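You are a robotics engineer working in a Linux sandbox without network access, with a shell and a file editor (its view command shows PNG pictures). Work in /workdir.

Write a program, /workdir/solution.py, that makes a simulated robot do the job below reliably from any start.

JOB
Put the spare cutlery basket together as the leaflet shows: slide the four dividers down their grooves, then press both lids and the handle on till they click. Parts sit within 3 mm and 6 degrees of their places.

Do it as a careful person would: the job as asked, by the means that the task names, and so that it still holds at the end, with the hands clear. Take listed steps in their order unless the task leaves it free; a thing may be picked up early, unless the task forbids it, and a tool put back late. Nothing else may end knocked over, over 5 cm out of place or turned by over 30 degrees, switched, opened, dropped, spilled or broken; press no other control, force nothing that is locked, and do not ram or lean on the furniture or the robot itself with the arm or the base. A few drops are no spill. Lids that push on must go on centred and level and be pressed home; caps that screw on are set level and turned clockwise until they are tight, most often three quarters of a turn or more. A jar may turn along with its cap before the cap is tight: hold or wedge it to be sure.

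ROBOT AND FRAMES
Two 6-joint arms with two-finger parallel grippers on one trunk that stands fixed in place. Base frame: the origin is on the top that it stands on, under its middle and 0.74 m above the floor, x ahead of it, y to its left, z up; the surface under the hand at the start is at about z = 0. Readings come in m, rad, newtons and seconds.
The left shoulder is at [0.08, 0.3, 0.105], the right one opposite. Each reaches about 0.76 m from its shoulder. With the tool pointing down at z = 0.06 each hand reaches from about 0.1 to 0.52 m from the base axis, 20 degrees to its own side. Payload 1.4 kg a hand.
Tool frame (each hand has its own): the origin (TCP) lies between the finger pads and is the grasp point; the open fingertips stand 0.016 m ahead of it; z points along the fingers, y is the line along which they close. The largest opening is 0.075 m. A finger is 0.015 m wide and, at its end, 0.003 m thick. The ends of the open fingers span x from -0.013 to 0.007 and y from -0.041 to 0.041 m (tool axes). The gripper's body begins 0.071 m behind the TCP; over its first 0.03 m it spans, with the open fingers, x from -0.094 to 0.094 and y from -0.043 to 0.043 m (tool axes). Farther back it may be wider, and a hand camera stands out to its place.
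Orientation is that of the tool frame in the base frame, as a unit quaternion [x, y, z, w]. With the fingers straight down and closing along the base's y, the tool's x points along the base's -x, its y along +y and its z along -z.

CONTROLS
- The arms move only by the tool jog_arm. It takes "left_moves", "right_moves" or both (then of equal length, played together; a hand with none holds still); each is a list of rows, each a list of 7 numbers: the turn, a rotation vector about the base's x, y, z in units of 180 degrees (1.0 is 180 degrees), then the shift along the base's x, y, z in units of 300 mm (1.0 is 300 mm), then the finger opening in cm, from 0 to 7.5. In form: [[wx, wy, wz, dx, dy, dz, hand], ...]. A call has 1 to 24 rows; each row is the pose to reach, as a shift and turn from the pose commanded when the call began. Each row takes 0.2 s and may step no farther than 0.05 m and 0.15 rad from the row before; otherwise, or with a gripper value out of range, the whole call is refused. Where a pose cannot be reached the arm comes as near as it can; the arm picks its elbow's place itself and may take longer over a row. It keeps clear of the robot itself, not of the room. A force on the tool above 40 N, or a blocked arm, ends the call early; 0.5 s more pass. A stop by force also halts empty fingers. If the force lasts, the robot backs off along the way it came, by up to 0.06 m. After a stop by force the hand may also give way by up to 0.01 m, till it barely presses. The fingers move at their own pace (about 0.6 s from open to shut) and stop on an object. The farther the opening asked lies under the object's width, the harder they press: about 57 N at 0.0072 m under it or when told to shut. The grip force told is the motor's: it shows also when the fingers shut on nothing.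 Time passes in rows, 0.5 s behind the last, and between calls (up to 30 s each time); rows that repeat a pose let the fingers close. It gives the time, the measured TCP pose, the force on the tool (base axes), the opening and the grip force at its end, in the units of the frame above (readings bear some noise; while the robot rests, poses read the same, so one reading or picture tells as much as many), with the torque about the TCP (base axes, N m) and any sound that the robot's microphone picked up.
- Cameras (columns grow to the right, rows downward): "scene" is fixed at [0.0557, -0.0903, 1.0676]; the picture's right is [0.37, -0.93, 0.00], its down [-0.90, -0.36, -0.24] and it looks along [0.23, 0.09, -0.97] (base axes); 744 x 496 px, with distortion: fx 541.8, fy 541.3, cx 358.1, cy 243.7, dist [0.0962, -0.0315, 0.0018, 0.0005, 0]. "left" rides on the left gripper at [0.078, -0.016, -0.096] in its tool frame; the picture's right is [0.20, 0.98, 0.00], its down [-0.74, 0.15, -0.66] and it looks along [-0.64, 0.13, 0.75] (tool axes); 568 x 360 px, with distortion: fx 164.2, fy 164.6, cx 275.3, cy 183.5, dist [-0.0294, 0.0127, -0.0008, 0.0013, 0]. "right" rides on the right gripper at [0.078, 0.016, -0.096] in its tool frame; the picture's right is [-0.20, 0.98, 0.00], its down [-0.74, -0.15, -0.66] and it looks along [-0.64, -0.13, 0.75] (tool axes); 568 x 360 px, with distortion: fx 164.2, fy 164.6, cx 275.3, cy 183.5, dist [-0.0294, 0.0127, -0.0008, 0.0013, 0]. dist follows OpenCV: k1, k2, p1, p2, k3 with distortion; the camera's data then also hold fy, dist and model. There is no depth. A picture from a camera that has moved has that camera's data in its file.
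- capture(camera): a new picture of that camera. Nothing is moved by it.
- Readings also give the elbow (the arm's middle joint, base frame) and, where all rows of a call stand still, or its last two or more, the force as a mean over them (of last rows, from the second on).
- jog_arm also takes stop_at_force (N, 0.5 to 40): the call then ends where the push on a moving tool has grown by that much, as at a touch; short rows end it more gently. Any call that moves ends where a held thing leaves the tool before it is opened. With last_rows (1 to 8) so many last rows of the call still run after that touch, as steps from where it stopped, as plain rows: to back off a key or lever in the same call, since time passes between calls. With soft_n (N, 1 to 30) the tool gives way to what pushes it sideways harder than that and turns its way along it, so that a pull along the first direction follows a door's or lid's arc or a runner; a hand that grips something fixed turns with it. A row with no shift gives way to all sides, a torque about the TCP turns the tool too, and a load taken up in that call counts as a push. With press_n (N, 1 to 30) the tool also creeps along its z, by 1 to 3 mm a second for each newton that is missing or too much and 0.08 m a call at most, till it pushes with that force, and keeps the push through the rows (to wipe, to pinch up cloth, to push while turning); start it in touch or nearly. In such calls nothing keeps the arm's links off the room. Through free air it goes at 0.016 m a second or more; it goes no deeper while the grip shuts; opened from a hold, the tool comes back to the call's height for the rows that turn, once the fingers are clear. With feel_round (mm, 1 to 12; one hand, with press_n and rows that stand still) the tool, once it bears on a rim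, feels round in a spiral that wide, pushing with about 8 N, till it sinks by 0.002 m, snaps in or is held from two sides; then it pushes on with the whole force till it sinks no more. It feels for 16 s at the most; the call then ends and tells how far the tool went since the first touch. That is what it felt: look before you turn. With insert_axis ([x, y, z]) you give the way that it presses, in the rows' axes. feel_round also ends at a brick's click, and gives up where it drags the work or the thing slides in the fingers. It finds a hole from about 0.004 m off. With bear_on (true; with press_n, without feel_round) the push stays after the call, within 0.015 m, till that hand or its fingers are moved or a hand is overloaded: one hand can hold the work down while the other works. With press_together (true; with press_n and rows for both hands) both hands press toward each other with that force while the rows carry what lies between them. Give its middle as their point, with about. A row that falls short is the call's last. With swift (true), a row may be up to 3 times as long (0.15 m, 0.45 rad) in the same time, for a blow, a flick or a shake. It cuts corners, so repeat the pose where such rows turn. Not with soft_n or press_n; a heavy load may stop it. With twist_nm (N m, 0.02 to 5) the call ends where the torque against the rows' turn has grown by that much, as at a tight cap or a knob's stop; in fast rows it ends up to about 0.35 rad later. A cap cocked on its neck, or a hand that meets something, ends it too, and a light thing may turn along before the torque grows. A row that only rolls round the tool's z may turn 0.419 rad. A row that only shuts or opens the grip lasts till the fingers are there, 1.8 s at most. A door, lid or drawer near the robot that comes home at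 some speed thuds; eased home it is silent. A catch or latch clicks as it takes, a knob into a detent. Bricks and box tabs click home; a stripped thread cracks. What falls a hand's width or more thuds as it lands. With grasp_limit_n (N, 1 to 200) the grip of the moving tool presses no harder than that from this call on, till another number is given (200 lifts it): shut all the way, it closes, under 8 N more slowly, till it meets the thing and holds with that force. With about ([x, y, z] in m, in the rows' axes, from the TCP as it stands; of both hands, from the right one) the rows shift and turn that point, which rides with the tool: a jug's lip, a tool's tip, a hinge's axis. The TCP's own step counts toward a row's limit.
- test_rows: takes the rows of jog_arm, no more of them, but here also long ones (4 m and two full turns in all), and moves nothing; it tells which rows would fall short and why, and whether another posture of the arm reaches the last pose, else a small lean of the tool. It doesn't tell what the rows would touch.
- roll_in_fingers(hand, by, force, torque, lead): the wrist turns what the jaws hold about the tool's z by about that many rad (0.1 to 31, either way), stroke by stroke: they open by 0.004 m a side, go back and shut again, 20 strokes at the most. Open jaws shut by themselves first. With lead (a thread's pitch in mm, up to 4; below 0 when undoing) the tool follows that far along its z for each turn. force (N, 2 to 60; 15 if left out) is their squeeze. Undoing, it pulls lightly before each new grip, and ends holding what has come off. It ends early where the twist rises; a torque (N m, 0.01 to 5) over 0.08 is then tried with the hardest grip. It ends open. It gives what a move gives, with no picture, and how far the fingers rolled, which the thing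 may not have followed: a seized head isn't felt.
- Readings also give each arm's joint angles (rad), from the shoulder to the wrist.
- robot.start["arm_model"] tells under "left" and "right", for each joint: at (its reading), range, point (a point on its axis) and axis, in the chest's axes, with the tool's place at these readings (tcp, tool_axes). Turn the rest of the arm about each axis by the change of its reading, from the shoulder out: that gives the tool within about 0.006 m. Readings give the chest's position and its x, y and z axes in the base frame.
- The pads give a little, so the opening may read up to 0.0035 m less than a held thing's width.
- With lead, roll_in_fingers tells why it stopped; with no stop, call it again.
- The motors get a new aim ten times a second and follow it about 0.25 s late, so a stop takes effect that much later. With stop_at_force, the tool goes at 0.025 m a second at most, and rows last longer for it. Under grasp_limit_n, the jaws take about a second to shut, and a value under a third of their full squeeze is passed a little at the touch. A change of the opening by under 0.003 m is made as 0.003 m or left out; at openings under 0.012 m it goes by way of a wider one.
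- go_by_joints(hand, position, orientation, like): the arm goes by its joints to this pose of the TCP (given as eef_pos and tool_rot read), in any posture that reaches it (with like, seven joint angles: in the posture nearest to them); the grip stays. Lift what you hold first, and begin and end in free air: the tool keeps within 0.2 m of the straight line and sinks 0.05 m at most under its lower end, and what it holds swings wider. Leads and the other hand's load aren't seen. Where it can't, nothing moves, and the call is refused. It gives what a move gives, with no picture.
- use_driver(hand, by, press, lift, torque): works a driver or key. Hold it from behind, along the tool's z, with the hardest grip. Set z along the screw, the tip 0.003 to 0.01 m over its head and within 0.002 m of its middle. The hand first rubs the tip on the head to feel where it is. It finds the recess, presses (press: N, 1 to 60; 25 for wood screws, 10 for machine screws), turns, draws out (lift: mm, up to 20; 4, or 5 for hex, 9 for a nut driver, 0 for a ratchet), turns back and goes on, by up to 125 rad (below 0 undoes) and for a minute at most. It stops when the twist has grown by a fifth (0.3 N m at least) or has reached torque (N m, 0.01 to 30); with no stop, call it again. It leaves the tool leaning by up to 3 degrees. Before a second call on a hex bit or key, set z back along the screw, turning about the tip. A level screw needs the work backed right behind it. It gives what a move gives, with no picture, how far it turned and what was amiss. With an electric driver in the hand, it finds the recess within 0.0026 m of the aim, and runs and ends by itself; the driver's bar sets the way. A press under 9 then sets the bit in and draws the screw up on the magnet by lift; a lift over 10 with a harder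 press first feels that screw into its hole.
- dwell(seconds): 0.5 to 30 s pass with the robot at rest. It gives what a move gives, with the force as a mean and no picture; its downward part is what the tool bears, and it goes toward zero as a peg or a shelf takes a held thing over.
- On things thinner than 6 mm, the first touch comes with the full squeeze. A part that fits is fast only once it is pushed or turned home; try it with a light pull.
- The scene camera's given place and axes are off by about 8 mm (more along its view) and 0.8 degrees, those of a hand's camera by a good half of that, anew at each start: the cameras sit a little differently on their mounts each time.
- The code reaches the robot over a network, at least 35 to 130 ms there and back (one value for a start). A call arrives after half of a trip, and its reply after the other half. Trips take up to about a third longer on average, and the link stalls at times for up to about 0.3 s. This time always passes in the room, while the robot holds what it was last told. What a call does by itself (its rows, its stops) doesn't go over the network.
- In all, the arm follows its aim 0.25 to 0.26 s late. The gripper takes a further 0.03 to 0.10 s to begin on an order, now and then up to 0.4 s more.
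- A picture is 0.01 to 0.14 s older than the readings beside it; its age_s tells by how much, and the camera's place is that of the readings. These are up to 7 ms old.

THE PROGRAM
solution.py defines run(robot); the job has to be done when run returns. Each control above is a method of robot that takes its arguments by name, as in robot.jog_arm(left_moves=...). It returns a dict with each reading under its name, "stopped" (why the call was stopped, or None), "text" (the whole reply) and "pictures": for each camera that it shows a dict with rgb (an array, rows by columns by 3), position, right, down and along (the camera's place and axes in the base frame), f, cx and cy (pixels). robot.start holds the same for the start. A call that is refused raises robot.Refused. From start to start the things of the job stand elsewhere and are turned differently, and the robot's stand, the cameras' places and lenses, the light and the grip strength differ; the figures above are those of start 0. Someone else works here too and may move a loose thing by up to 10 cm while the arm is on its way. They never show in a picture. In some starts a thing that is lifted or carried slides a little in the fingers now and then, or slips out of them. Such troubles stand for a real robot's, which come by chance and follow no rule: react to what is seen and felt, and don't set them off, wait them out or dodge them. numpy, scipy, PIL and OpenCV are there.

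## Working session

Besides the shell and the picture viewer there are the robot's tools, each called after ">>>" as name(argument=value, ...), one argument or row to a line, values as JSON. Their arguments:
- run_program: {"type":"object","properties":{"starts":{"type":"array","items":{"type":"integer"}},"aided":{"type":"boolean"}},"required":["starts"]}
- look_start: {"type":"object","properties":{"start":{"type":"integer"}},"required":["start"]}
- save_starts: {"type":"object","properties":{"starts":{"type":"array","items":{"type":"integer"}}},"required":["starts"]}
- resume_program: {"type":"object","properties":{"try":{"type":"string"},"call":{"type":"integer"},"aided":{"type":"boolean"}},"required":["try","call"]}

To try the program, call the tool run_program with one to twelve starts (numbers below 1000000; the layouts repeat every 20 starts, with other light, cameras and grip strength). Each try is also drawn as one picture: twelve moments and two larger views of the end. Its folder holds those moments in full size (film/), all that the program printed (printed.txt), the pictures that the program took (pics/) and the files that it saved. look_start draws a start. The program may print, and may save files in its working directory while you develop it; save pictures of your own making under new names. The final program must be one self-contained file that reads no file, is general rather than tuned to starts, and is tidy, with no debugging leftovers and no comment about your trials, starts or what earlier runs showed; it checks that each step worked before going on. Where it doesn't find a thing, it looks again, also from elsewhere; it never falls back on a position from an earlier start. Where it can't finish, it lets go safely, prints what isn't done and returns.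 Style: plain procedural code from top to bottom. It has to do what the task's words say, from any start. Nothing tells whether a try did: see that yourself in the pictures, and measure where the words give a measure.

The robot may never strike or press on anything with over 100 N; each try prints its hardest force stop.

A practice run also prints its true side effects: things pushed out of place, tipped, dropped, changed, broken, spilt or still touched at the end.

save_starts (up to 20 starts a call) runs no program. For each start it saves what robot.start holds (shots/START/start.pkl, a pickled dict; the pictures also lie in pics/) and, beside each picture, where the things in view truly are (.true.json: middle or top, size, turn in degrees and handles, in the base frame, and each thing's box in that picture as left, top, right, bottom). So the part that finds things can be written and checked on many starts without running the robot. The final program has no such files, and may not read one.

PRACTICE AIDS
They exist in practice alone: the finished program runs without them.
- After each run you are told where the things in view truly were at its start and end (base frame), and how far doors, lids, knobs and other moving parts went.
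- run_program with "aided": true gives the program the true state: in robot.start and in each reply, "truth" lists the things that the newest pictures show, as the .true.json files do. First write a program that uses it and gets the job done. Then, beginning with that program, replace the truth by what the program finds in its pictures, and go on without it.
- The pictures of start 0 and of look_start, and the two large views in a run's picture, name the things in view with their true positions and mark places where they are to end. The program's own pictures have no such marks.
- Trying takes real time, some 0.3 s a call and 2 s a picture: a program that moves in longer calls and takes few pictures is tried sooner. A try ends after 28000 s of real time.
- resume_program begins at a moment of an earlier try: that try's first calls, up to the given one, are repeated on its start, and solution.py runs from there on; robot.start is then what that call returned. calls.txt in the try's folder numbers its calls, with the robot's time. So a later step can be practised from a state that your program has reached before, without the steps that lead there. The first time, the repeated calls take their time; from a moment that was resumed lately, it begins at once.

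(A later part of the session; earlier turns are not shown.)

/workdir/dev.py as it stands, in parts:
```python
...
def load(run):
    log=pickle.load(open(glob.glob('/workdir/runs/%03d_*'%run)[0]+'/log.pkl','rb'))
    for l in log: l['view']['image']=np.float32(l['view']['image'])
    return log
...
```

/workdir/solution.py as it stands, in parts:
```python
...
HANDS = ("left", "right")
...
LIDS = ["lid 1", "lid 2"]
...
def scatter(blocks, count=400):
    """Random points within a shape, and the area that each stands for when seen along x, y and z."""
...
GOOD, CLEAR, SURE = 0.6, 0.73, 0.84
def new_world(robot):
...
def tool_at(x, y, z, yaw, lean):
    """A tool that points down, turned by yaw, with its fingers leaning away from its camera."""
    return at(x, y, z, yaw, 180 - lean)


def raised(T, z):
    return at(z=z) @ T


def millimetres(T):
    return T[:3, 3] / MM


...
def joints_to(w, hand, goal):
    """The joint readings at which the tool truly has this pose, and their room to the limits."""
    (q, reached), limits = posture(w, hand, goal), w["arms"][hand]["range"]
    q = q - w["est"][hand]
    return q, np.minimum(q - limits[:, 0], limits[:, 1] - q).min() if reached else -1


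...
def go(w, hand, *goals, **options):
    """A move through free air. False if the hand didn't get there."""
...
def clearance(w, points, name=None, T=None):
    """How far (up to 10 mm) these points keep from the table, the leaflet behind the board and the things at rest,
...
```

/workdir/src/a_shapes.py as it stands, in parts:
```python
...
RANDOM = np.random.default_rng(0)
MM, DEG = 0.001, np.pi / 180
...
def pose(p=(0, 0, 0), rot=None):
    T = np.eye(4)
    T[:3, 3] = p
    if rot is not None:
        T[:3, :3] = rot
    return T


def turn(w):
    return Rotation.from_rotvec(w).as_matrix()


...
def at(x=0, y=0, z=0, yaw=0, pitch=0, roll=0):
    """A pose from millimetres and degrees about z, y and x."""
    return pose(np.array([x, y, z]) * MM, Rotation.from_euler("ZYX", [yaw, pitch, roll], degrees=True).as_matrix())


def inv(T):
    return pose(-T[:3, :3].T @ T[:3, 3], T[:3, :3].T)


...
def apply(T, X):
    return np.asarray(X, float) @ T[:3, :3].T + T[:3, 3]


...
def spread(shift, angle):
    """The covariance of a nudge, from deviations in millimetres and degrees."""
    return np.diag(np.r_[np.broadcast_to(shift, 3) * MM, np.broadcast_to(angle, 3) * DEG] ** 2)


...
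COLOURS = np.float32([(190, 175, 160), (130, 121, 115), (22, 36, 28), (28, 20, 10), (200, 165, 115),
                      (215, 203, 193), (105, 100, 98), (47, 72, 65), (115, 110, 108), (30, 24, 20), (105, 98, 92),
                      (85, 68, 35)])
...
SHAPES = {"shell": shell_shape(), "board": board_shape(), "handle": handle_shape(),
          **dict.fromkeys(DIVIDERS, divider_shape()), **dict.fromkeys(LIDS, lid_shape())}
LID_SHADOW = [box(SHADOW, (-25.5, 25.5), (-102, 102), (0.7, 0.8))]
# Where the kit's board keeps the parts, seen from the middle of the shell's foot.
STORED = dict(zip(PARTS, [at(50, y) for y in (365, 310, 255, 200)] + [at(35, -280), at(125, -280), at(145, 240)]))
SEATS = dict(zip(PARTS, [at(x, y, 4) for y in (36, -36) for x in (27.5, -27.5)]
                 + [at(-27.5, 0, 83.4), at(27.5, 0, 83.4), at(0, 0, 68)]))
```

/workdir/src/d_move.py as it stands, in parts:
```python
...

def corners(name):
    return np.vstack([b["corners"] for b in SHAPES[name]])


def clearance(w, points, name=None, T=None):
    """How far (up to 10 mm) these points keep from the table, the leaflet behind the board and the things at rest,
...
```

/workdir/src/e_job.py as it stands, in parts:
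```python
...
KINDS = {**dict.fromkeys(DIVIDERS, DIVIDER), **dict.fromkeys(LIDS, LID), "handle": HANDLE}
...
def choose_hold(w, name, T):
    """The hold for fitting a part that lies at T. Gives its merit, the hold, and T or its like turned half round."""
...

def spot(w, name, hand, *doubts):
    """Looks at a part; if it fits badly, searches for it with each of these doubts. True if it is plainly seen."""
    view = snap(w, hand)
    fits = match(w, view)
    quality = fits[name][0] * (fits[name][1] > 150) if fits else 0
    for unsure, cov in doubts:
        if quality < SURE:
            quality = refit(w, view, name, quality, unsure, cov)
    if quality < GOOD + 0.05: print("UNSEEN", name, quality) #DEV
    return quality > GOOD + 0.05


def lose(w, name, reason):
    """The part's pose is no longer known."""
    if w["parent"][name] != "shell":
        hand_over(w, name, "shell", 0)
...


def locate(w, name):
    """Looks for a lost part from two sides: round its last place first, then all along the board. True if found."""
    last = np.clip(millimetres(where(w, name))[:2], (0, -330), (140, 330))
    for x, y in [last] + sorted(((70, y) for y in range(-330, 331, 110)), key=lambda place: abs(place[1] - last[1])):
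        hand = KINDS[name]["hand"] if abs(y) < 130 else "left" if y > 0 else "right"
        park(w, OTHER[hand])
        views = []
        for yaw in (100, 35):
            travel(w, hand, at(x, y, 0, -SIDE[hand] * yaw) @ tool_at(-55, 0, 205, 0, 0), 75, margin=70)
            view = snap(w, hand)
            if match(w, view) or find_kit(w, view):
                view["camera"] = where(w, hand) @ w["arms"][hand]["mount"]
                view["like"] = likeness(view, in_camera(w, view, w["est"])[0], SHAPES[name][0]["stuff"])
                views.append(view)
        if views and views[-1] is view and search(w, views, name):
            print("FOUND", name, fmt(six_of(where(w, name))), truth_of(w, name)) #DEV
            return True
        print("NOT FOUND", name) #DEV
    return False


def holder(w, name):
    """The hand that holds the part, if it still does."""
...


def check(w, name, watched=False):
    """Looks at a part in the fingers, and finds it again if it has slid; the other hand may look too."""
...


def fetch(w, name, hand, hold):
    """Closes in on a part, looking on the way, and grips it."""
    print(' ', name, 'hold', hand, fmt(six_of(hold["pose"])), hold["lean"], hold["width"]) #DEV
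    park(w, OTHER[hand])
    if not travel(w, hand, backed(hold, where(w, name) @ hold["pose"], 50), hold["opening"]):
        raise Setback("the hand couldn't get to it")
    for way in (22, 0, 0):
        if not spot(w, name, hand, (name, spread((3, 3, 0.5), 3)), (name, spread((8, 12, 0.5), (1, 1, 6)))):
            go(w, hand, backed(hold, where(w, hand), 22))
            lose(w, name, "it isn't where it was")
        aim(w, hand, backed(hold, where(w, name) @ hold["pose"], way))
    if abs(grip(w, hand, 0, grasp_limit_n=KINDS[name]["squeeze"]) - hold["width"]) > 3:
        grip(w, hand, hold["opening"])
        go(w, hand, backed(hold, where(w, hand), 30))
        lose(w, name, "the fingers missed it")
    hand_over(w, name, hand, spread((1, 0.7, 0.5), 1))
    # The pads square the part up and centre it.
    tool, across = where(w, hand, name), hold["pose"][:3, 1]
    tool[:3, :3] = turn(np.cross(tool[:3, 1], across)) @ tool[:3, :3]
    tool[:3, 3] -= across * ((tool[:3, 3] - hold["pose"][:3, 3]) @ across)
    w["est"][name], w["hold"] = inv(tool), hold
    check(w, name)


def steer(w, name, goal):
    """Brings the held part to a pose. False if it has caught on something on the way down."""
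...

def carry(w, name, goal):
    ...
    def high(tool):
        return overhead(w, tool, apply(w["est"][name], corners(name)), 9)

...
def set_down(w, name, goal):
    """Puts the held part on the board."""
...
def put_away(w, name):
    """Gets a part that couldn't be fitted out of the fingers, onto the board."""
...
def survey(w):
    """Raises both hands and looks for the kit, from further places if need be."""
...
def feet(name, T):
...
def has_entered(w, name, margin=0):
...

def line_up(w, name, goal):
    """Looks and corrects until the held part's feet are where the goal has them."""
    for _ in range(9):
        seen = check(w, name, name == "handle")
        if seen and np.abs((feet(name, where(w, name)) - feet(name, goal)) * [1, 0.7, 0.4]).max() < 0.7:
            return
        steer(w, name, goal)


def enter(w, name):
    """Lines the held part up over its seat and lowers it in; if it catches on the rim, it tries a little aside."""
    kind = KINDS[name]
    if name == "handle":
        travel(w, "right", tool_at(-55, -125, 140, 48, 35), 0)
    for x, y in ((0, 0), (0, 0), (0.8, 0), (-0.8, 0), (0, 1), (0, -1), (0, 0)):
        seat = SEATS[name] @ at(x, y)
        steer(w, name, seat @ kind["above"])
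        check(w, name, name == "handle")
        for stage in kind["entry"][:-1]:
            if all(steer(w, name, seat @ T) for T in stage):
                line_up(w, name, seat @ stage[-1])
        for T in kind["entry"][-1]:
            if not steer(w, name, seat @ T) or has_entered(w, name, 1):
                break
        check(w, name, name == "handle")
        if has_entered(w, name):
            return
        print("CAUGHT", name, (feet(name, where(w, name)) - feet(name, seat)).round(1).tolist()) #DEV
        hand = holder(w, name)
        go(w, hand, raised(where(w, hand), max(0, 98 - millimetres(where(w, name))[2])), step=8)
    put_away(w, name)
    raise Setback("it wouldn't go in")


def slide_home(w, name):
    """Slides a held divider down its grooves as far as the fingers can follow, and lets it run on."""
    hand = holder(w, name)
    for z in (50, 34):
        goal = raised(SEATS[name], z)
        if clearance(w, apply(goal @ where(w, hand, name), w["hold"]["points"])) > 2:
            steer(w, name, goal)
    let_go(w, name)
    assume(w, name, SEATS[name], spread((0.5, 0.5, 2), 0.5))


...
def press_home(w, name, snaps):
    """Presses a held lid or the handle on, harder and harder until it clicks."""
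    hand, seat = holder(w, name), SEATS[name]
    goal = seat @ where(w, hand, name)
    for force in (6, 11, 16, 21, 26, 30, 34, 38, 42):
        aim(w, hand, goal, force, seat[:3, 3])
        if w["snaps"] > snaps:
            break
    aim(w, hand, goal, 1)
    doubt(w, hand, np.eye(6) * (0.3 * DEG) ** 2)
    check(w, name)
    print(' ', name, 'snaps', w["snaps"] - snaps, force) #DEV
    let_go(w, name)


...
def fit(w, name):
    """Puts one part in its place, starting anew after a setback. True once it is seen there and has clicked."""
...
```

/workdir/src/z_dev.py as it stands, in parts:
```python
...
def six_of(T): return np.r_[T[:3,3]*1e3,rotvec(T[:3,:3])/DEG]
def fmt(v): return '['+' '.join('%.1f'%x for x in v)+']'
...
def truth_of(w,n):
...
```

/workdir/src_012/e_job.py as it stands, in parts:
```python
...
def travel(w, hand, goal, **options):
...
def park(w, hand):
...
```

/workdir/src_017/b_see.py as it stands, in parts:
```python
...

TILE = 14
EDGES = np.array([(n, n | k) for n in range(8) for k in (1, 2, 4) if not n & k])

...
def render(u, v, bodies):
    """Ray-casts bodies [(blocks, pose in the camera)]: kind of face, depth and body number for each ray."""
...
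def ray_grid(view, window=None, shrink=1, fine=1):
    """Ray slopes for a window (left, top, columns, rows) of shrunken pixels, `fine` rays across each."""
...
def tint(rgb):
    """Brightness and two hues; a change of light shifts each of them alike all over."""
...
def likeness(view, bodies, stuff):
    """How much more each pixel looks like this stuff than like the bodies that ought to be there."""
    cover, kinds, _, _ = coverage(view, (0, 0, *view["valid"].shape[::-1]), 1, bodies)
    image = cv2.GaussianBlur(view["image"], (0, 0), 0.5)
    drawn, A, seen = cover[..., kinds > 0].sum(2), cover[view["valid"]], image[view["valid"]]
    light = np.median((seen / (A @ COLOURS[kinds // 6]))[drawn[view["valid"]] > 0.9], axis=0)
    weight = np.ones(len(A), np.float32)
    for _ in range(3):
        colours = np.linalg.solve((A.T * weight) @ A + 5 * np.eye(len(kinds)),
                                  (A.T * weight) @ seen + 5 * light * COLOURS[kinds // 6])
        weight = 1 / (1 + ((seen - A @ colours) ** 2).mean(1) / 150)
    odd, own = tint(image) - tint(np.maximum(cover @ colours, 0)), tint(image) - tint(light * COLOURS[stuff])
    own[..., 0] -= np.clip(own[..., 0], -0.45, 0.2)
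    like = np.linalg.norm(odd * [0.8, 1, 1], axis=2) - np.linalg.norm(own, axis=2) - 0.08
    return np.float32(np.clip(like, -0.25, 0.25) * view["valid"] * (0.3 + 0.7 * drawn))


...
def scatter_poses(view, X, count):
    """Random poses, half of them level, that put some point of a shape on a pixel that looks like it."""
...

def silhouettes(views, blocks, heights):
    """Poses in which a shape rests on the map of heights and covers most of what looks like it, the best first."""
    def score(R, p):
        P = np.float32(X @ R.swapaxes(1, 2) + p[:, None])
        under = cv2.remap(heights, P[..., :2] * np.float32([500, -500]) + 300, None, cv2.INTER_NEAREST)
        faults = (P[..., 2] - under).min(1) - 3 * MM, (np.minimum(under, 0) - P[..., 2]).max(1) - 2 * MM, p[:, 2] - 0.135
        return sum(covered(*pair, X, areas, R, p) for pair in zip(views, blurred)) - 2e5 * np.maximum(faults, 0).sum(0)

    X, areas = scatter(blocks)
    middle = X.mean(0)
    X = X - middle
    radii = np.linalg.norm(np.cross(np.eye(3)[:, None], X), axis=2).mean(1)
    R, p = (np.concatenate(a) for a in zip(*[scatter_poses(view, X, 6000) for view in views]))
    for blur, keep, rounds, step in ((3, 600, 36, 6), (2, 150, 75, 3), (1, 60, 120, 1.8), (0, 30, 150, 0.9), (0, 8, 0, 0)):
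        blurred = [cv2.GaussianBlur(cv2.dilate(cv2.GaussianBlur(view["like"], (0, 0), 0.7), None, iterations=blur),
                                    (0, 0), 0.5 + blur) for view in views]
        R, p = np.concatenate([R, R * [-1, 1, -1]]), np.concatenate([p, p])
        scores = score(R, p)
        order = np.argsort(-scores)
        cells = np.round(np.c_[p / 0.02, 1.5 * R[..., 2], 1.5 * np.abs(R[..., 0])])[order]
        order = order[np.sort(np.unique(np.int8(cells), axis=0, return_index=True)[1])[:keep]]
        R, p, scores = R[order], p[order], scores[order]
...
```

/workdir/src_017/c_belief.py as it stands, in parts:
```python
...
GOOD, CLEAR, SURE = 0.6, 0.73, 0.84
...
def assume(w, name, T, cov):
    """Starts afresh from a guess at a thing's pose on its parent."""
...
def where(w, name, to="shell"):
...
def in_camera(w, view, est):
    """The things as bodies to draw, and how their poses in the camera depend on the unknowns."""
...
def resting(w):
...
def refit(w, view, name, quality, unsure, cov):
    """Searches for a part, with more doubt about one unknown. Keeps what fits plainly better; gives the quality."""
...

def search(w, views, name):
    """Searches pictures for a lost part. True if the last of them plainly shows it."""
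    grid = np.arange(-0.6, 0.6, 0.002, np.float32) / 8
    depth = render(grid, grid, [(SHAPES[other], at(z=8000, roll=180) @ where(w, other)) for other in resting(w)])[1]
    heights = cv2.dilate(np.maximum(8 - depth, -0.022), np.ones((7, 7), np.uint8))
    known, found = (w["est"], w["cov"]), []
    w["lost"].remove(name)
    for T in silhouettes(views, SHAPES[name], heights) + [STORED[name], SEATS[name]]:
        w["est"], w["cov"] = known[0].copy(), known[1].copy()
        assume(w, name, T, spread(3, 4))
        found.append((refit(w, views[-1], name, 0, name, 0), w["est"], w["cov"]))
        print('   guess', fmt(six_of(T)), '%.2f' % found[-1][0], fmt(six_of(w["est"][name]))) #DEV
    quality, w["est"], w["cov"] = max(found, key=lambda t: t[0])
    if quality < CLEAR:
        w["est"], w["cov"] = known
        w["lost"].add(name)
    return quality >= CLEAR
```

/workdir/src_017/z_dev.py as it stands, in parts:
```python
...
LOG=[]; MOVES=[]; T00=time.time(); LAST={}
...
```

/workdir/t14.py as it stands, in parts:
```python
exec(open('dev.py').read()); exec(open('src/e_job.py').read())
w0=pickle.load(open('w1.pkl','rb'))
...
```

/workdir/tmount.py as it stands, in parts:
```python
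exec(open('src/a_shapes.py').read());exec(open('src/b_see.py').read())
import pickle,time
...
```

```bash
cd /workdir && python - <<'EOF'
def sub(path, old, new):
    s=open(path).read(); assert s.count(old)==1, (path, old, s.count(old)); open(path,'w').write(s.replace(old,new))
sub('src/b_see.py','''    odd, own = tint(image) - tint(np.maximum(cover @ colours, 0)), tint(image) - tint(light * COLOURS[stuff])
    own[..., 0] -= np.clip(own[..., 0], -0.45, 0.2)
    like = np.linalg.norm(odd * [0.8, 1, 1], axis=2) - np.linalg.norm(own, axis=2) - 0.08
''','''    image, expected = tint(image), tint(np.maximum(cover @ colours, 0))
    odd = np.min([np.linalg.norm((image - np.roll(expected, (a, b), (0, 1))) * [0.8, 1, 1], axis=2)
                  for a in (-1, 0, 1) for b in (-1, 0, 1)], axis=0)
    own = image - tint(light * COLOURS[stuff])
    own[..., 0] -= np.clip(own[..., 0], -0.45, 0.2)
    like = odd - np.linalg.norm(own, axis=2) - 0.08
''')
sub('src/b_see.py','''def silhouettes(views, blocks, heights):
    """Poses in which a shape rests on the map of heights and covers most of what looks like it, the best first."""''',
'''def silhouettes(views, blocks, heights, place):
    """Poses near a place in which a shape rests on the map of heights and covers most of what looks like it."""''')
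sub('src/b_see.py','''        faults = (P[..., 2] - under).min(1) - 3 * MM, (np.minimum(under, 0) - P[..., 2]).max(1) - 2 * MM, p[:, 2] - 0.135
''','''        faults = ((P[..., 2] - under).min(1) - 3 * MM, (np.minimum(under, 0) - P[..., 2]).max(1) - 2 * MM,
                  p[:, 2] - 0.135, np.linalg.norm(p[:, :2] - place, axis=1) - REACH)
''')
sub('src/b_see.py','''    R, p = (np.concatenate(a) for a in zip(*[scatter_poses(view, X, 6000) for view in views]))
''','''    R, p = (np.concatenate(a) for a in zip(*[scatter_poses(view, X, 30000) for view in views]))
    near = np.argsort((np.linalg.norm(p[:, :2] - place, axis=1) > REACH) + RANDOM.random(len(p)))[:10000]
    R, p = R[near], p[near]
''')
sub('src/b_see.py','TILE = 14\n','TILE, REACH = 14, 150 * MM\n')
s=open('src/c_belief.py').read()
s=s[:s.index('def search(')]+'''def evidence(w, views, name):
    """How much of what looks like a part it covers in these views, and with how many pixels."""
    covers = []
    for view in views:
        bodies = [(SHAPES[other], inv(view["camera"]) @ where(w, other)) for other in resting(w)]
        mine = render(*ray_grid(view), bodies)[2] == resting(w).index(name)
        covers.append(view["like"][mine & view["valid"]])
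    print('   evidence', *['%.0f/%d' % (c.sum(), len(c)) for c in covers], end='') #DEV
    return np.concatenate(covers).sum(), sum(map(len, covers))


def search(w, views, name, place):
    """Searches pictures for a lost part near a place. True if the last of them plainly shows it."""
    grid = np.arange(-0.6, 0.6, 0.002, np.float32) / 8
    depth = render(grid, grid, [(SHAPES[other], at(z=8000, roll=180) @ where(w, other)) for other in resting(w)])[1]
    heights = cv2.dilate(np.maximum(8 - depth, -0.022), np.ones((7, 7), np.uint8))
    known, found = (w["est"], w["cov"]), []
    w["lost"].remove(name)
    for T in silhouettes(views, SHAPES[name], heights, place) + [STORED[name], SEATS[name]]:
        w["est"], w["cov"] = known[0].copy(), known[1].copy()
        assume(w, name, T, spread(3, 4))
        quality = refit(w, views[-1], name, 0, name, 0)
        total, pixels = evidence(w, views, name)
        print('   guess', fmt(six_of(T)), '%.2f' % quality, fmt(six_of(w["est"][name]))) #DEV
        RES.append((quality, total, pixels, w["est"][name], T)) #DEV
        if quality > CLEAR and total > 0.04 * pixels:
            found.append((total * (quality - 0.5), w["est"], w["cov"]))
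    _, w["est"], w["cov"] = max(found + [(0, *known)], key=lambda t: t[0])
    if not found:
        w["lost"].add(name)
    return bool(found)
'''
open('src/c_belief.py','w').write(s)
sub('src/e_job.py','search(w, views, name):','search(w, views, name, np.array([x, y]) * MM):')
sub('src/z_dev.py','LOG=[];','RES=[]; LOG=[];')
EOF
cat > t17.py <<'EOF'
exec(open('dev.py').read())
import builtins
P=pickle.load(open('pairs2.pkl','rb'))
def truth(o):
    if 'true' in o: return o['true'][0],0
    w=o['ws'][1]; sh=[np.array(t['centre'])-[0,0,.045] for t in o['truth'] if t['name']=='basket shell']
    sh=sh[0] if sh else np.array([t['centre'] for t in o['truth'] if 'board' in t['name']][0])-[.07,0,0]
    c=[((np.array(t['centre'])-sh)*1e3,t['tilt']) for t in o['truth'] if o['name'].split()[0] in t['name']]
    known=[apply(where(w,n),MID[n[0]])*1e3 for n in resting(w) if n[0]==o['name'][0]]
    c=[x for x in c if all(np.linalg.norm(x[0]-k)>12 for k in known)]
    return min(c,key=lambda x:np.linalg.norm(x[0][:2]-o['stop'])) if c else (np.array([999,999,0.]),-1)
MID={'d':[0,0,.039],'l':[0,0,.013],'h':[0,0,.051]}
def prep(o):
    for v,w in zip(o['views'],o['ws']):
        v['image']=np.float32(v['image']); v['camera']=where(w,v['hand'])@w['arms'][v['hand']]['mount']
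        v['like']=likeness(v,in_camera(w,v,w['est'])[0],SHAPES[o['name']][0]['stuff'])
if __name__=='__main__':
  if len(sys.argv)==1:
    for k,o in enumerate(P): t=truth(o); print(k,o['name'],fmt(o['stop']),fmt(t[0]),t[1],'dist %.0f'%np.linalg.norm(t[0][:2]-o['stop']))
  for k in map(int,sys.argv[1:]):
    o=P[k]; prep(o); w=copy.deepcopy(o['ws'][1]); RES=[]; t0=time.time(); n=o['name']; tr=truth(o)
    print=lambda *a,**k:0
    ok=search(w,o['views'],n,o['stop']*MM); print=builtins.print
    err=lambda T:np.linalg.norm(apply(T,MID[n[0]])*1e3-tr[0])
    print(k,n,'true',fmt(tr[0]),tr[1],'->',ok and 'err %.0f tilt %.0f'%(err(w['est'][n]),np.degrees(np.arccos(w['est'][n][2,2]))),'%.0fs'%(time.time()-t0),'|',*['q%.0f e%.0f/%d d%.0f>%.0f;'%(100*q,e,p,err(T0),err(T)) for q,e,p,T,T0 in RES if q>0 or err(T0)<15],flush=True)
EOF
python t17.py
```

```text
0 divider 1 [60.9 328.7] [162.0 370.0 25.0] 90 dist 109
1 divider 4 [28.1 142.6] [29.0 171.0 16.0] 68 dist 28
2 divider 4 [28.9 136.6] [29.0 171.0 16.0] 68 dist 34
3 divider 4 [30.4 137.1] [28.0 171.0 16.0] 68 dist 34
4 divider 4 [69.0 -218.9] [26.0 172.0 8.0] 68 dist 393
5 divider 4 [65.9 -330.4] [26.0 172.0 8.0] 68 dist 504
6 divider 1 [41.6 280.7] [42.0 272.0 36.0] 24 dist 9
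7 divider 1 [68.9 330.8] [42.0 272.0 36.0] 24 dist 65
8 divider 1 [70.8 218.4] [42.0 272.0 36.0] 24 dist 61
9 divider 1 [69.7 109.7] [42.0 272.0 36.0] 24 dist 165
10 divider 1 [83.1 -22.8] [42.0 272.0 36.0] 24 dist 298
11 divider 1 [43.8 -61.7] [42.0 272.0 36.0] 24 dist 334
12 divider 1 [3.8 -61.7] [42.0 272.0 36.0] 24 dist 336
13 divider 1 [1.3 -8.3] [42.0 272.0 36.0] 24 dist 283
14 divider 4 [6.8 80.5] [36.0 83.0 109.0] 65 dist 29
15 divider 4 [72.4 107.3] [36.0 83.0 109.0] 65 dist 44
16 divider 4 [81.5 -24.6] [36.0 83.0 109.0] 65 dist 117
17 divider 4 [70.2 219.4] [42.0 272.0 36.0] 24 dist 60
18 divider 4 [41.7 -58.0] [36.0 83.0 109.0] 65 dist 141
19 divider 4 [72.0 331.4] [42.0 272.0 36.0] 24 dist 67
20 divider 4 [69.6 -216.5] [36.0 83.0 109.0] 65 dist 301
21 divider 4 [1.7 84.8] [36.0 83.0 109.0] 65 dist 34
22 lid 1 [24.9 -210.0] [11.0 -223.0 13.0] 0 dist 19
23 handle [39.6 59.7] [-191.0 134.0 -12.0] 90 dist 242
24 handle [81.6 -20.0] [-191.0 134.0 -12.0] 90 dist 313
25 handle [134.7 40.0] [-191.0 134.0 -12.0] 90 dist 339
26 handle [40.8 -61.4] [-191.0 134.0 -12.0] 90 dist 303
27 handle [66.3 220.4] [-191.0 134.0 -12.0] 90 dist 271
28 handle [68.5 -219.0] [-191.0 134.0 -12.0] 90 dist 438
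29 handle [64.8 331.3] [-191.0 134.0 -12.0] 90 dist 323
30 handle [64.5 -325.9] [-191.0 134.0 -12.0] 90 dist 526
31 divider 1 [55.4 283.8] [129.0 256.0 2.0] 90 dist 79
32 divider 1 [71.1 330.8] [129.0 256.0 2.0] 90 dist 95
33 divider 1 [89.6 258.9] [129.0 256.0 2.0] 90 dist 39
34 divider 1 [90.6 257.9] [129.0 256.0 2.0] 90 dist 38
35 divider 1 [90.8 259.1] [129.0 256.0 2.0] 90 dist 38
36 divider 4 [11.0 82.7] [36.0 78.0 109.0] 63 dist 25
37 divider 4 [71.6 110.6] [36.0 78.0 109.0] 63 dist 48
38 divider 4 [69.4 1.2] [36.0 78.0 109.0] 63 dist 84
39 divider 4 [70.7 220.5] [36.0 78.0 109.0] 63 dist 147
40 divider 4 [67.7 -107.6] [36.0 78.0 109.0] 63 dist 188
41 divider 4 [70.2 331.2] [36.0 78.0 109.0] 63 dist 256
42 divider 4 [-1.0 82.4] [36.0 78.0 109.0] 63 dist 37
43 divider 4 [71.8 109.8] [36.0 78.0 109.0] 63 dist 48
44 lid 1 [15.3 -210.0] [26.0 -213.0 20.0] 10 dist 11
45 handle [138.2 237.8] [144.0 240.0 51.0] 0 dist 6
46 handle [35.0 60.8] [42.0 63.0 55.0] 1 dist 7
47 handle [105.7 237.8] [240.0 239.0 10.0] 90 dist 134
48 lid 1 [36.0 -279.8] [-42.5 -218.6 13.0] 0 dist 99
49 lid 1 [-0.3 -1.6] [-27.0 -34.0 96.0] 0 dist 42
```

```bash
cd /workdir && (python t17.py 48 0 1 6 7 14 15 21 31 46 23 10 > o2.txt 2>&1 & python t17.py 49 22 44 8 16 32 33 36 37 42 47 4 > o3.txt 2>&1; wait); cat o2.txt o3.txt
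```

```text
48 lid 1 true [-42.5 -218.6 13.0] 0 -> err 14 tilt 1 32s | q73 e929/4809 d0>1; q73 e947/4806 d5>7; q75 e988/4737 d6>1; q83 e793/4270 d14>14; q0 e685/4926 d1>1; q0 e629/5000 d10>10; q74 e953/4775 d14>7;
0 divider 1 true [162.0 370.0 25.0] 90 -> False 19s | q74 e-248/992 d113>117;
1 divider 4 true [29.0 171.0 16.0] 68 -> err 1 tilt 67 26s | q93 e507/2204 d2>1; q93 e504/2198 d4>1; q84 e448/2186 d1>3; q85 e480/2202 d4>2; q85 e431/2153 d1>3; q93 e507/2202 d5>2; q85 e459/2187 d5>2; q93 e506/2204 d4>1;
6 divider 1 true [42.0 272.0 36.0] 24 -> False 30s | q0 e3/511 d4>4; q0 e21/1435 d11>11; q0 e12/1342 d11>11; q0 e6/1375 d11>11; q0 e-1/687 d10>10; q0 e9/1365 d11>11; q0 e-1/761 d9>9;
7 divider 1 true [42.0 272.0 36.0] 24 -> False 27s | q0 e-2/459 d14>14; q0 e5/383 d13>13;
14 divider 4 true [36.0 83.0 109.0] 65 -> False 34s | q69 e243/1931 d2>1; q0 e256/1877 d2>2;
15 divider 4 true [36.0 83.0 109.0] 65 -> False 32s | q0 e250/2220 d4>4; q0 e221/2336 d3>3; q0 e246/2192 d2>2; q0 e172/1741 d14>14; q0 e171/1815 d11>11;
21 divider 4 true [36.0 83.0 109.0] 65 -> False 33s | q66 e208/1845 d2>1;
31 divider 1 true [129.0 256.0 2.0] 90 -> err 2 tilt 91 22s | q94 e200/1191 d1>2; q0 e165/1187 d1>1;
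46 handle true [42.0 63.0 55.0] 1 -> err 3 tilt 1 34s | q87 e553/5765 d3>4; q88 e607/5594 d10>3; q83 e578/5458 d18>13; q85 e662/5253 d18>14; q85 e677/5793 d7>3; q78 e668/5359 d22>12; q73 e470/4720 d26>24; q72 e405/5202 d21>19;
23 handle true [-191.0 134.0 -12.0] 90 -> False 32s |
10 divider 1 true [42.0 272.0 36.0] 24 -> False 29s |
49 lid 1 true [-27.0 -34.0 96.0] 0 -> err 1 tilt 1 31s | q85 e412/10144 d2>1; q86 e412/10156 d2>1; q84 e401/9953 d9>8; q72 e376/9681 d12>10; q84 e402/9941 d8>9; q83 e400/10001 d13>8; q84 e395/9899 d7>9; q78 e-240/7991 d34>31;
22 lid 1 true [11.0 -223.0 13.0] 0 -> err 1 tilt 0 35s | q86 e963/5091 d2>1; q74 e897/4990 d6>8; q86 e962/5091 d4>1; q86 e965/5078 d15>1; q70 e592/4730 d15>17; q0 e465/5017 d9>9; q80 e600/4106 d30>31;
44 lid 1 true [26.0 -213.0 20.0] 10 -> err 0 tilt 11 43s | q82 e1047/5866 d1>0; q72 e933/5948 d9>7; q0 e688/5326 d15>15; q67 e944/5939 d16>6; q70 e454/6714 d31>32; q78 e879/5970 d18>3;
8 divider 1 true [42.0 272.0 36.0] 24 -> False 28s | q0 e105/2122 d14>14; q0 e88/2106 d11>11; q0 e71/1565 d10>10; q0 e73/1502 d3>3; q0 e106/2176 d13>13; q0 e78/1855 d9>9; q0 e33/1305 d12>12; q0 e59/1541 d4>4;
16 divider 4 true [36.0 83.0 109.0] 65 -> False 34s | q72 e831/7210 d1>1; q67 e649/7218 d6>7; q67 e650/7196 d6>7; q70 e755/7228 d3>3; q68 e707/7339 d2>4; q70 e750/7286 d2>3; q70 e750/7292 d2>3; q67 e693/7370 d5>4;
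32 divider 1 true [129.0 256.0 2.0] 90 -> err 4 tilt 91 22s | q93 e164/1066 d2>4; q70 e132/1078 d4>5; q89 e157/1032 d11>1; q71 e58/924 d35>40; q92 e155/1094 d9>6; q66 e-234/936 d140>141;
33 divider 1 true [129.0 256.0 2.0] 90 -> err 3 tilt 92 29s | q93 e267/1343 d4>3; q93 e237/1418 d7>7; q72 e201/1403 d9>7;
36 divider 4 true [36.0 78.0 109.0] 63 -> False 32s |
37 divider 4 true [36.0 78.0 109.0] 63 -> False 27s | q73 e289/2381 d2>2; q0 e263/2273 d5>5; q0 e299/2260 d1>1; q0 e279/2278 d2>2; q0 e161/1813 d7>7; q0 e212/1664 d4>4;
42 divider 4 true [36.0 78.0 109.0] 63 -> False 27s |
47 handle true [240.0 239.0 10.0] 90 -> err 2 tilt 90 35s | q85 e312/3155 d5>2; q84 e320/3162 d4>3; q84 e314/3151 d6>2; q67 e-195/3428 d73>80;
4 divider 4 true [26.0 172.0 8.0] 68 -> False 25s | q67 e-15/349 d305>304; q78 e-13/312 d303>296;
```

```bash
cd /workdir && python - <<'EOF'
def sub(path, old, new):
    s=open(path).read(); assert s.count(old)==1, (path, old, s.count(old)); open(path,'w').write(s.replace(old,new))
sub('src/d_move.py','''def corners(name):
    return np.vstack([b["corners"] for b in SHAPES[name]])


''','')
sub('src/a_shapes.py','''LID_SHADOW =''','''CORNERS = {name: np.vstack([b["corners"] for b in blocks]) for name, blocks in SHAPES.items()}
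LID_SHADOW =''')
for f in ('src/d_move.py','src/e_job.py','src/y_drop.py'):
    s=open(f).read(); open(f,'w').write(s.replace('corners(name)','CORNERS[name]'))
sub('src/c_belief.py','''def search(w, views, name, place):''','''def guesses_near(name, T):
    """A rough pose with its doubt and, if it is nearly flat on the board, the flat pose too."""
    up, middle = T[2, :3], CORNERS[name].mean(0)
    axis = np.round(0.55 * up)
    flat = T @ pose(middle) @ pose(-middle @ turn(np.cross(up, axis)), turn(np.cross(axis, up)))
    height = apply(flat, CORNERS[name])[:, 2].min()
    if axis @ up < 0.96 or abs(height) > 12 * MM:
        return [(T, spread(3, 4))]
    return [(T, spread(3, 4)), (pose((0, 0, -height)) @ flat, spread(2.5 - 2.2 * abs(axis), 0.3 + 2 * abs(axis)))]


def search(w, views, name, place):''')
sub('src/c_belief.py','''    for T in silhouettes(views, SHAPES[name], heights, place) + [STORED[name], SEATS[name]]:
        w["est"], w["cov"] = known[0].copy(), known[1].copy()
        assume(w, name, T, spread(3, 4))
''','''    guesses = [guess for T in silhouettes(views, SHAPES[name], heights, place) for guess in guesses_near(name, T)]
    for T, cov in guesses + [(STORED[name], spread(1, 2)), (SEATS[name], spread(1, 1))]:
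        w["est"], w["cov"] = known[0].copy(), known[1].copy()
        assume(w, name, T, cov)
''')
sub('src/c_belief.py','''        if quality > CLEAR and total > 0.04 * pixels:
            found.append((total * (quality - 0.5), w["est"], w["cov"]))''','''        if quality and total / (pixels + 300) > 0.36 * (0.9 - quality):
            found.append((total * quality, w["est"], w["cov"]))''')
EOF
(python t17.py 48 48 48 1 14 21 31 46 23 > o2.txt 2>&1 & python t17.py 49 22 44 16 32 37 47 4 > o3.txt 2>&1; wait); cat o2.txt o3.txt
```

```text
48 lid 1 true [-42.5 -218.6 13.0] 0 -> err 0 tilt 0 35s | q73 e929/4809 d0>1; q86 e998/4773 d1>0; q73 e949/4803 d5>7; q69 e861/4978 d3>4; q70 e990/4776 d6>1; q86 e998/4769 d2>0; q86 e802/4222 d14>15; q87 e815/4164 d14>15; q0 e685/4926 d1>1; q0 e629/5000 d10>10; q0 e731/4691 d14>14; q68 e654/4762 d14>12;
48 lid 1 true [-42.5 -218.6 13.0] 0 -> err 0 tilt 0 39s | q85 e993/4729 d1>1; q86 e998/4772 d0>0; q73 e943/4792 d5>7; q69 e865/4981 d3>4; q86 e806/4209 d14>15; q86 e1002/4778 d14>0; q0 e512/5341 d14>14; q83 e673/3912 d30>30; q84 e681/3891 d30>30; q66 e618/4797 d14>12; q72 e672/4749 d14>13; q0 e519/5074 d10>10;
48 lid 1 true [-42.5 -218.6 13.0] 0 -> err 0 tilt 0 38s | q85 e991/4733 d2>1; q86 e998/4768 d2>0; q73 e975/4772 d1>1; q86 e998/4770 d1>0; q73 e946/4798 d6>7; q69 e861/4978 d2>4; q86 e805/4229 d14>15; q86 e1002/4779 d14>0; q72 e944/4701 d14>8; q71 e671/4745 d13>13; q0 e599/5050 d4>4; q0 e627/5127 d13>13; q84 e674/3921 d30>30; q84 e681/3891 d30>30;
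1 divider 4 true [29.0 171.0 16.0] 68 -> err 2 tilt 68 18s | q93 e505/2197 d2>2; q93 e506/2203 d2>2; q84 e447/2186 d2>3; q93 e499/2205 d2>2; q85 e452/2189 d1>3;
14 divider 4 true [36.0 83.0 109.0] 65 -> False 26s |
21 divider 4 true [36.0 83.0 109.0] 65 -> err 2 tilt 57 25s | q66 e204/1826 d3>2; q0 e223/1808 d3>3;
31 divider 1 true [129.0 256.0 2.0] 90 -> err 4 tilt 91 22s | q94 e197/1200 d4>4; q94 e197/1184 d2>0; q93 e173/1222 d9>8; q94 e197/1194 d5>0; q0 e174/1191 d3>3; q68 e163/1210 d1>0; q81 e134/1245 d11>15; q0 e64/1194 d6>6;
46 handle true [42.0 63.0 55.0] 1 -> err 10 tilt 8 43s | q88 e603/5717 d4>2; q85 e699/5620 d4>4; q86 e695/5353 d16>10; q84 e669/5616 d10>4; q86 e678/5269 d18>14; q70 e243/6436 d47>31; q68 e138/6726 d41>37; q65 e162/6581 d42>40; q70 e338/6355 d35>31; q68 e256/6446 d35>32; q71 e355/4807 d30>30;
23 handle true [-191.0 134.0 -12.0] 90 -> False 30s |
49 lid 1 true [-27.0 -34.0 96.0] 0 -> err 1 tilt 1 27s | q85 e412/10144 d2>1; q86 e412/10156 d2>1; q84 e401/9953 d9>8; q72 e376/9681 d12>10; q84 e402/9941 d8>9; q83 e400/10001 d13>8; q84 e395/9899 d7>9; q78 e-248/8042 d34>31;
22 lid 1 true [11.0 -223.0 13.0] 0 -> err 1 tilt 0 37s | q86 e963/5091 d2>1; q86 e962/5092 d1>1; q74 e899/4982 d6>8; q0 e742/5154 d2>2; q86 e963/5088 d4>1; q86 e962/5091 d1>1; q84 e963/5068 d15>1; q86 e967/5092 d15>1; q67 e562/4794 d15>16; q0 e559/4818 d15>15; q0 e465/5017 d9>9; q80 e601/4103 d30>31; q80 e603/4075 d31>31;
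44 lid 1 true [26.0 -213.0 20.0] 10 -> err 1 tilt 11 42s | q83 e1036/5896 d1>1; q0 e492/5804 d7>7; q73 e934/5955 d8>7; q0 e786/5959 d9>9; q74 e1038/5912 d14>1; q66 e877/6016 d14>7; q70 e775/6102 d7>6; q0 e450/5319 d6>6;
16 divider 4 true [36.0 83.0 109.0] 65 -> err 3 tilt 117 22s | q70 e778/7138 d2>1; q71 e777/7266 d2>2; q71 e803/7210 d4>3; q67 e698/7316 d4>5; q68 e741/7187 d3>3; q65 e578/7346 d8>8;
32 divider 1 true [129.0 256.0 2.0] 90 -> err 0 tilt 91 23s | q92 e163/1065 d1>3; q93 e161/1054 d1>0; q92 e164/1037 d2>0; q93 e162/1052 d2>0; q0 e144/1068 d3>3; q67 e129/1063 d2>1; q70 e134/1052 d4>2; q70 e116/1037 d4>2; q70 e58/935 d35>39; q70 e58/922 d31>34;
37 divider 4 true [36.0 78.0 109.0] 63 -> err 2 tilt 62 25s | q72 e294/2369 d3>2; q0 e285/2275 d5>5; q71 e280/2381 d3>3; q0 e298/2244 d3>3; q0 e262/2205 d5>5; q0 e207/1646 d14>14; q0 e208/1600 d6>6;
47 handle true [240.0 239.0 10.0] 90 -> err 3 tilt 90 44s | q85 e306/3163 d6>2; q85 e303/3165 d2>2; q83 e323/3154 d3>3; q85 e304/3170 d3>2; q77 e-34/3423 d28>22; q77 e260/3146 d26>4; q74 e-9/3500 d29>25; q79 e263/3235 d18>4; q84 e297/3175 d17>3; q68 e156/3382 d34>11;
4 divider 4 true [26.0 172.0 8.0] 68 -> False 25s | q66 e-17/377 d314>314; q71 e-8/327 d306>305; q68 e-15/359 d302>302; q65 e-18/335 d293>292; q69 e-6/320 d300>299;
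```

```bash
cd /workdir && grep -c UNSEEN runs/01[4689]_*/printed.txt | grep -v ':0'; grep -c CAUGHT runs/01[4689]_*/printed.txt | grep -v ':[01]$'; python - <<'EOF'
def sub(path, old, new):
    s=open(path).read(); assert s.count(old)==1, (path, old, s.count(old)); open(path,'w').write(s.replace(old,new))
J='src/e_job.py'
sub(J,'''def spot(w, name, hand, *doubts):
    """Looks at a part; if it fits badly, searches for it with each of these doubts. True if it is plainly seen."""''',
'''def spot(w, name, hand, *doubts, least=-1):
    """Looks at a part; if it fits poorly, but better than `least`, it is sought with each of these doubts.
    True if it is plainly seen."""''')
sub(J,'        if quality < SURE:\n','        if least < quality < SURE:\n')
sub(J,'''(name, spread((3, 3, 0.5), 3)), (name, spread((8, 12, 0.5), (1, 1, 6)))):''','''(name, spread((3, 3, 0.5), 3)), least=0.55):''')
s=open(J).read()
a,b=s.index('def line_up('),s.index('def slide_home(')
s=s[:a]+'''def line_up(w, name, goal):
    """Looks and corrects until the held part's feet are where the goal has them. False if it isn't seen."""
    for _ in range(9):
        if not check(w, name, name == "handle"):
            return False
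        if np.abs((feet(name, where(w, name)) - feet(name, goal)) * [1, 0.7, 0.4]).max() < 0.7:
            break
        steer(w, name, goal)
    return True


def lower_in(w, name, seat):
    """Lines the held part up over a seat and lowers it in. True if it is seen to have entered."""
    kind = KINDS[name]
    steer(w, name, seat @ kind["above"])
    check(w, name, name == "handle")
    for stage in kind["entry"][:-1]:
        if all(steer(w, name, seat @ T) for T in stage) and not line_up(w, name, seat @ stage[-1]):
            return False
    for T in kind["entry"][-1]:
        if not steer(w, name, seat @ T) or has_entered(w, name, 1):
            break
    return check(w, name, name == "handle") and has_entered(w, name)


def enter(w, name):
    """Gets the held part into its seat; where it catches on the rim, it is lifted and tried a little aside."""
    if name == "handle":
        travel(w, "right", tool_at(-55, -125, 140, 48, 35), 0)
    for x, y in ((0, 0), (0, 0), (0.8, 0), (-0.8, 0), (0, 1), (0, -1)):
        if lower_in(w, name, SEATS[name] @ at(x, y)):
            return
        print("CAUGHT", name, (feet(name, where(w, name)) - feet(name, SEATS[name])).round(1).tolist()) #DEV
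        hand = holder(w, name)
        go(w, hand, raised(where(w, hand), max(0, 98 - millimetres(where(w, name))[2])), step=8)
    put_away(w, name)
    lose(w, name, "it wouldn't go in")


'''+s[b:]
open(J,'w').write(s)
sub(J,'(6, 11, 16, 21, 26, 30, 34, 38, 42)','(6, 11, 16, 21, 26, 30, 34, 38)')
EOF
cat > src/y_move.py <<'EOF'

def run(robot):
    w = new_world(robot); survey(w)
    rng = np.random.default_rng(int(robot.start['pictures']['left']['rgb'].sum()))
    name = LIDS[int(rng.random() < 0.25)]
    points = scatter(SHAPES[name])[0]
    def take():
        for _ in range(6):
            try:
                if name in w["lost"] and not locate(w, name): raise RuntimeError('not found')
                _, hold, lying = choose_hold(w, name, where(w, name))
                if not np.allclose(lying, where(w, name)): assume(w, name, lying, spread(2, 1))
                return fetch(w, name, 'right', hold)
            except Setback as s: print(' ', s)
    take()
    for k in range(5):
        while True:
            a = rng.uniform(0, 2 * np.pi); d = rng.uniform(35, 100)
            T = at(d * np.cos(a), d * np.sin(a)) @ STORED[name] @ at(yaw=rng.uniform(-35, 35) * (rng.random() < 0.7))
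            X = apply(T, points)
            if np.all(np.abs(X[:, :2] / MM - [70, 0]) < [168, 440]) and clearance(w, X + [0, 0, 3 * MM], name) > 2.5: break
        T = max((T, T @ at(yaw=180)), key=lambda T: joints_to(w, 'right', T @ w["hold"]["pose"])[1])
        set_down(w, name, T)
        print('MOVED', name, fmt(six_of(where(w, name))[[0, 1, 5]]))
        park(w, 'right')
        assume(w, name, STORED[name], spread(0.3, 0.3))
        if k == 4: print('RESULT', fit(w, name))
        else:
            take(); print('TAKEN', truth_of(w, name))
    for hand in HANDS[::-1]:
        park(w, hand)
EOF
sed -i 's/print("FOUND", name, fmt(six_of(where(w, name))), truth_of(w, name))/print("FOUND", name, truth_of(w, name))/' src/e_job.py
./build.sh e_job.py y_move.py z_dev.py && python -m pyflakes solution.py 2>&1 | head
```

```text
runs/019_start208/printed.txt:7
runs/014_start28/printed.txt:2
runs/014_start29/printed.txt:5
runs/016_start102/printed.txt:3
runs/016_start103/printed.txt:2
runs/019_start208/printed.txt:2
python3.13: No module named pyflakes
```

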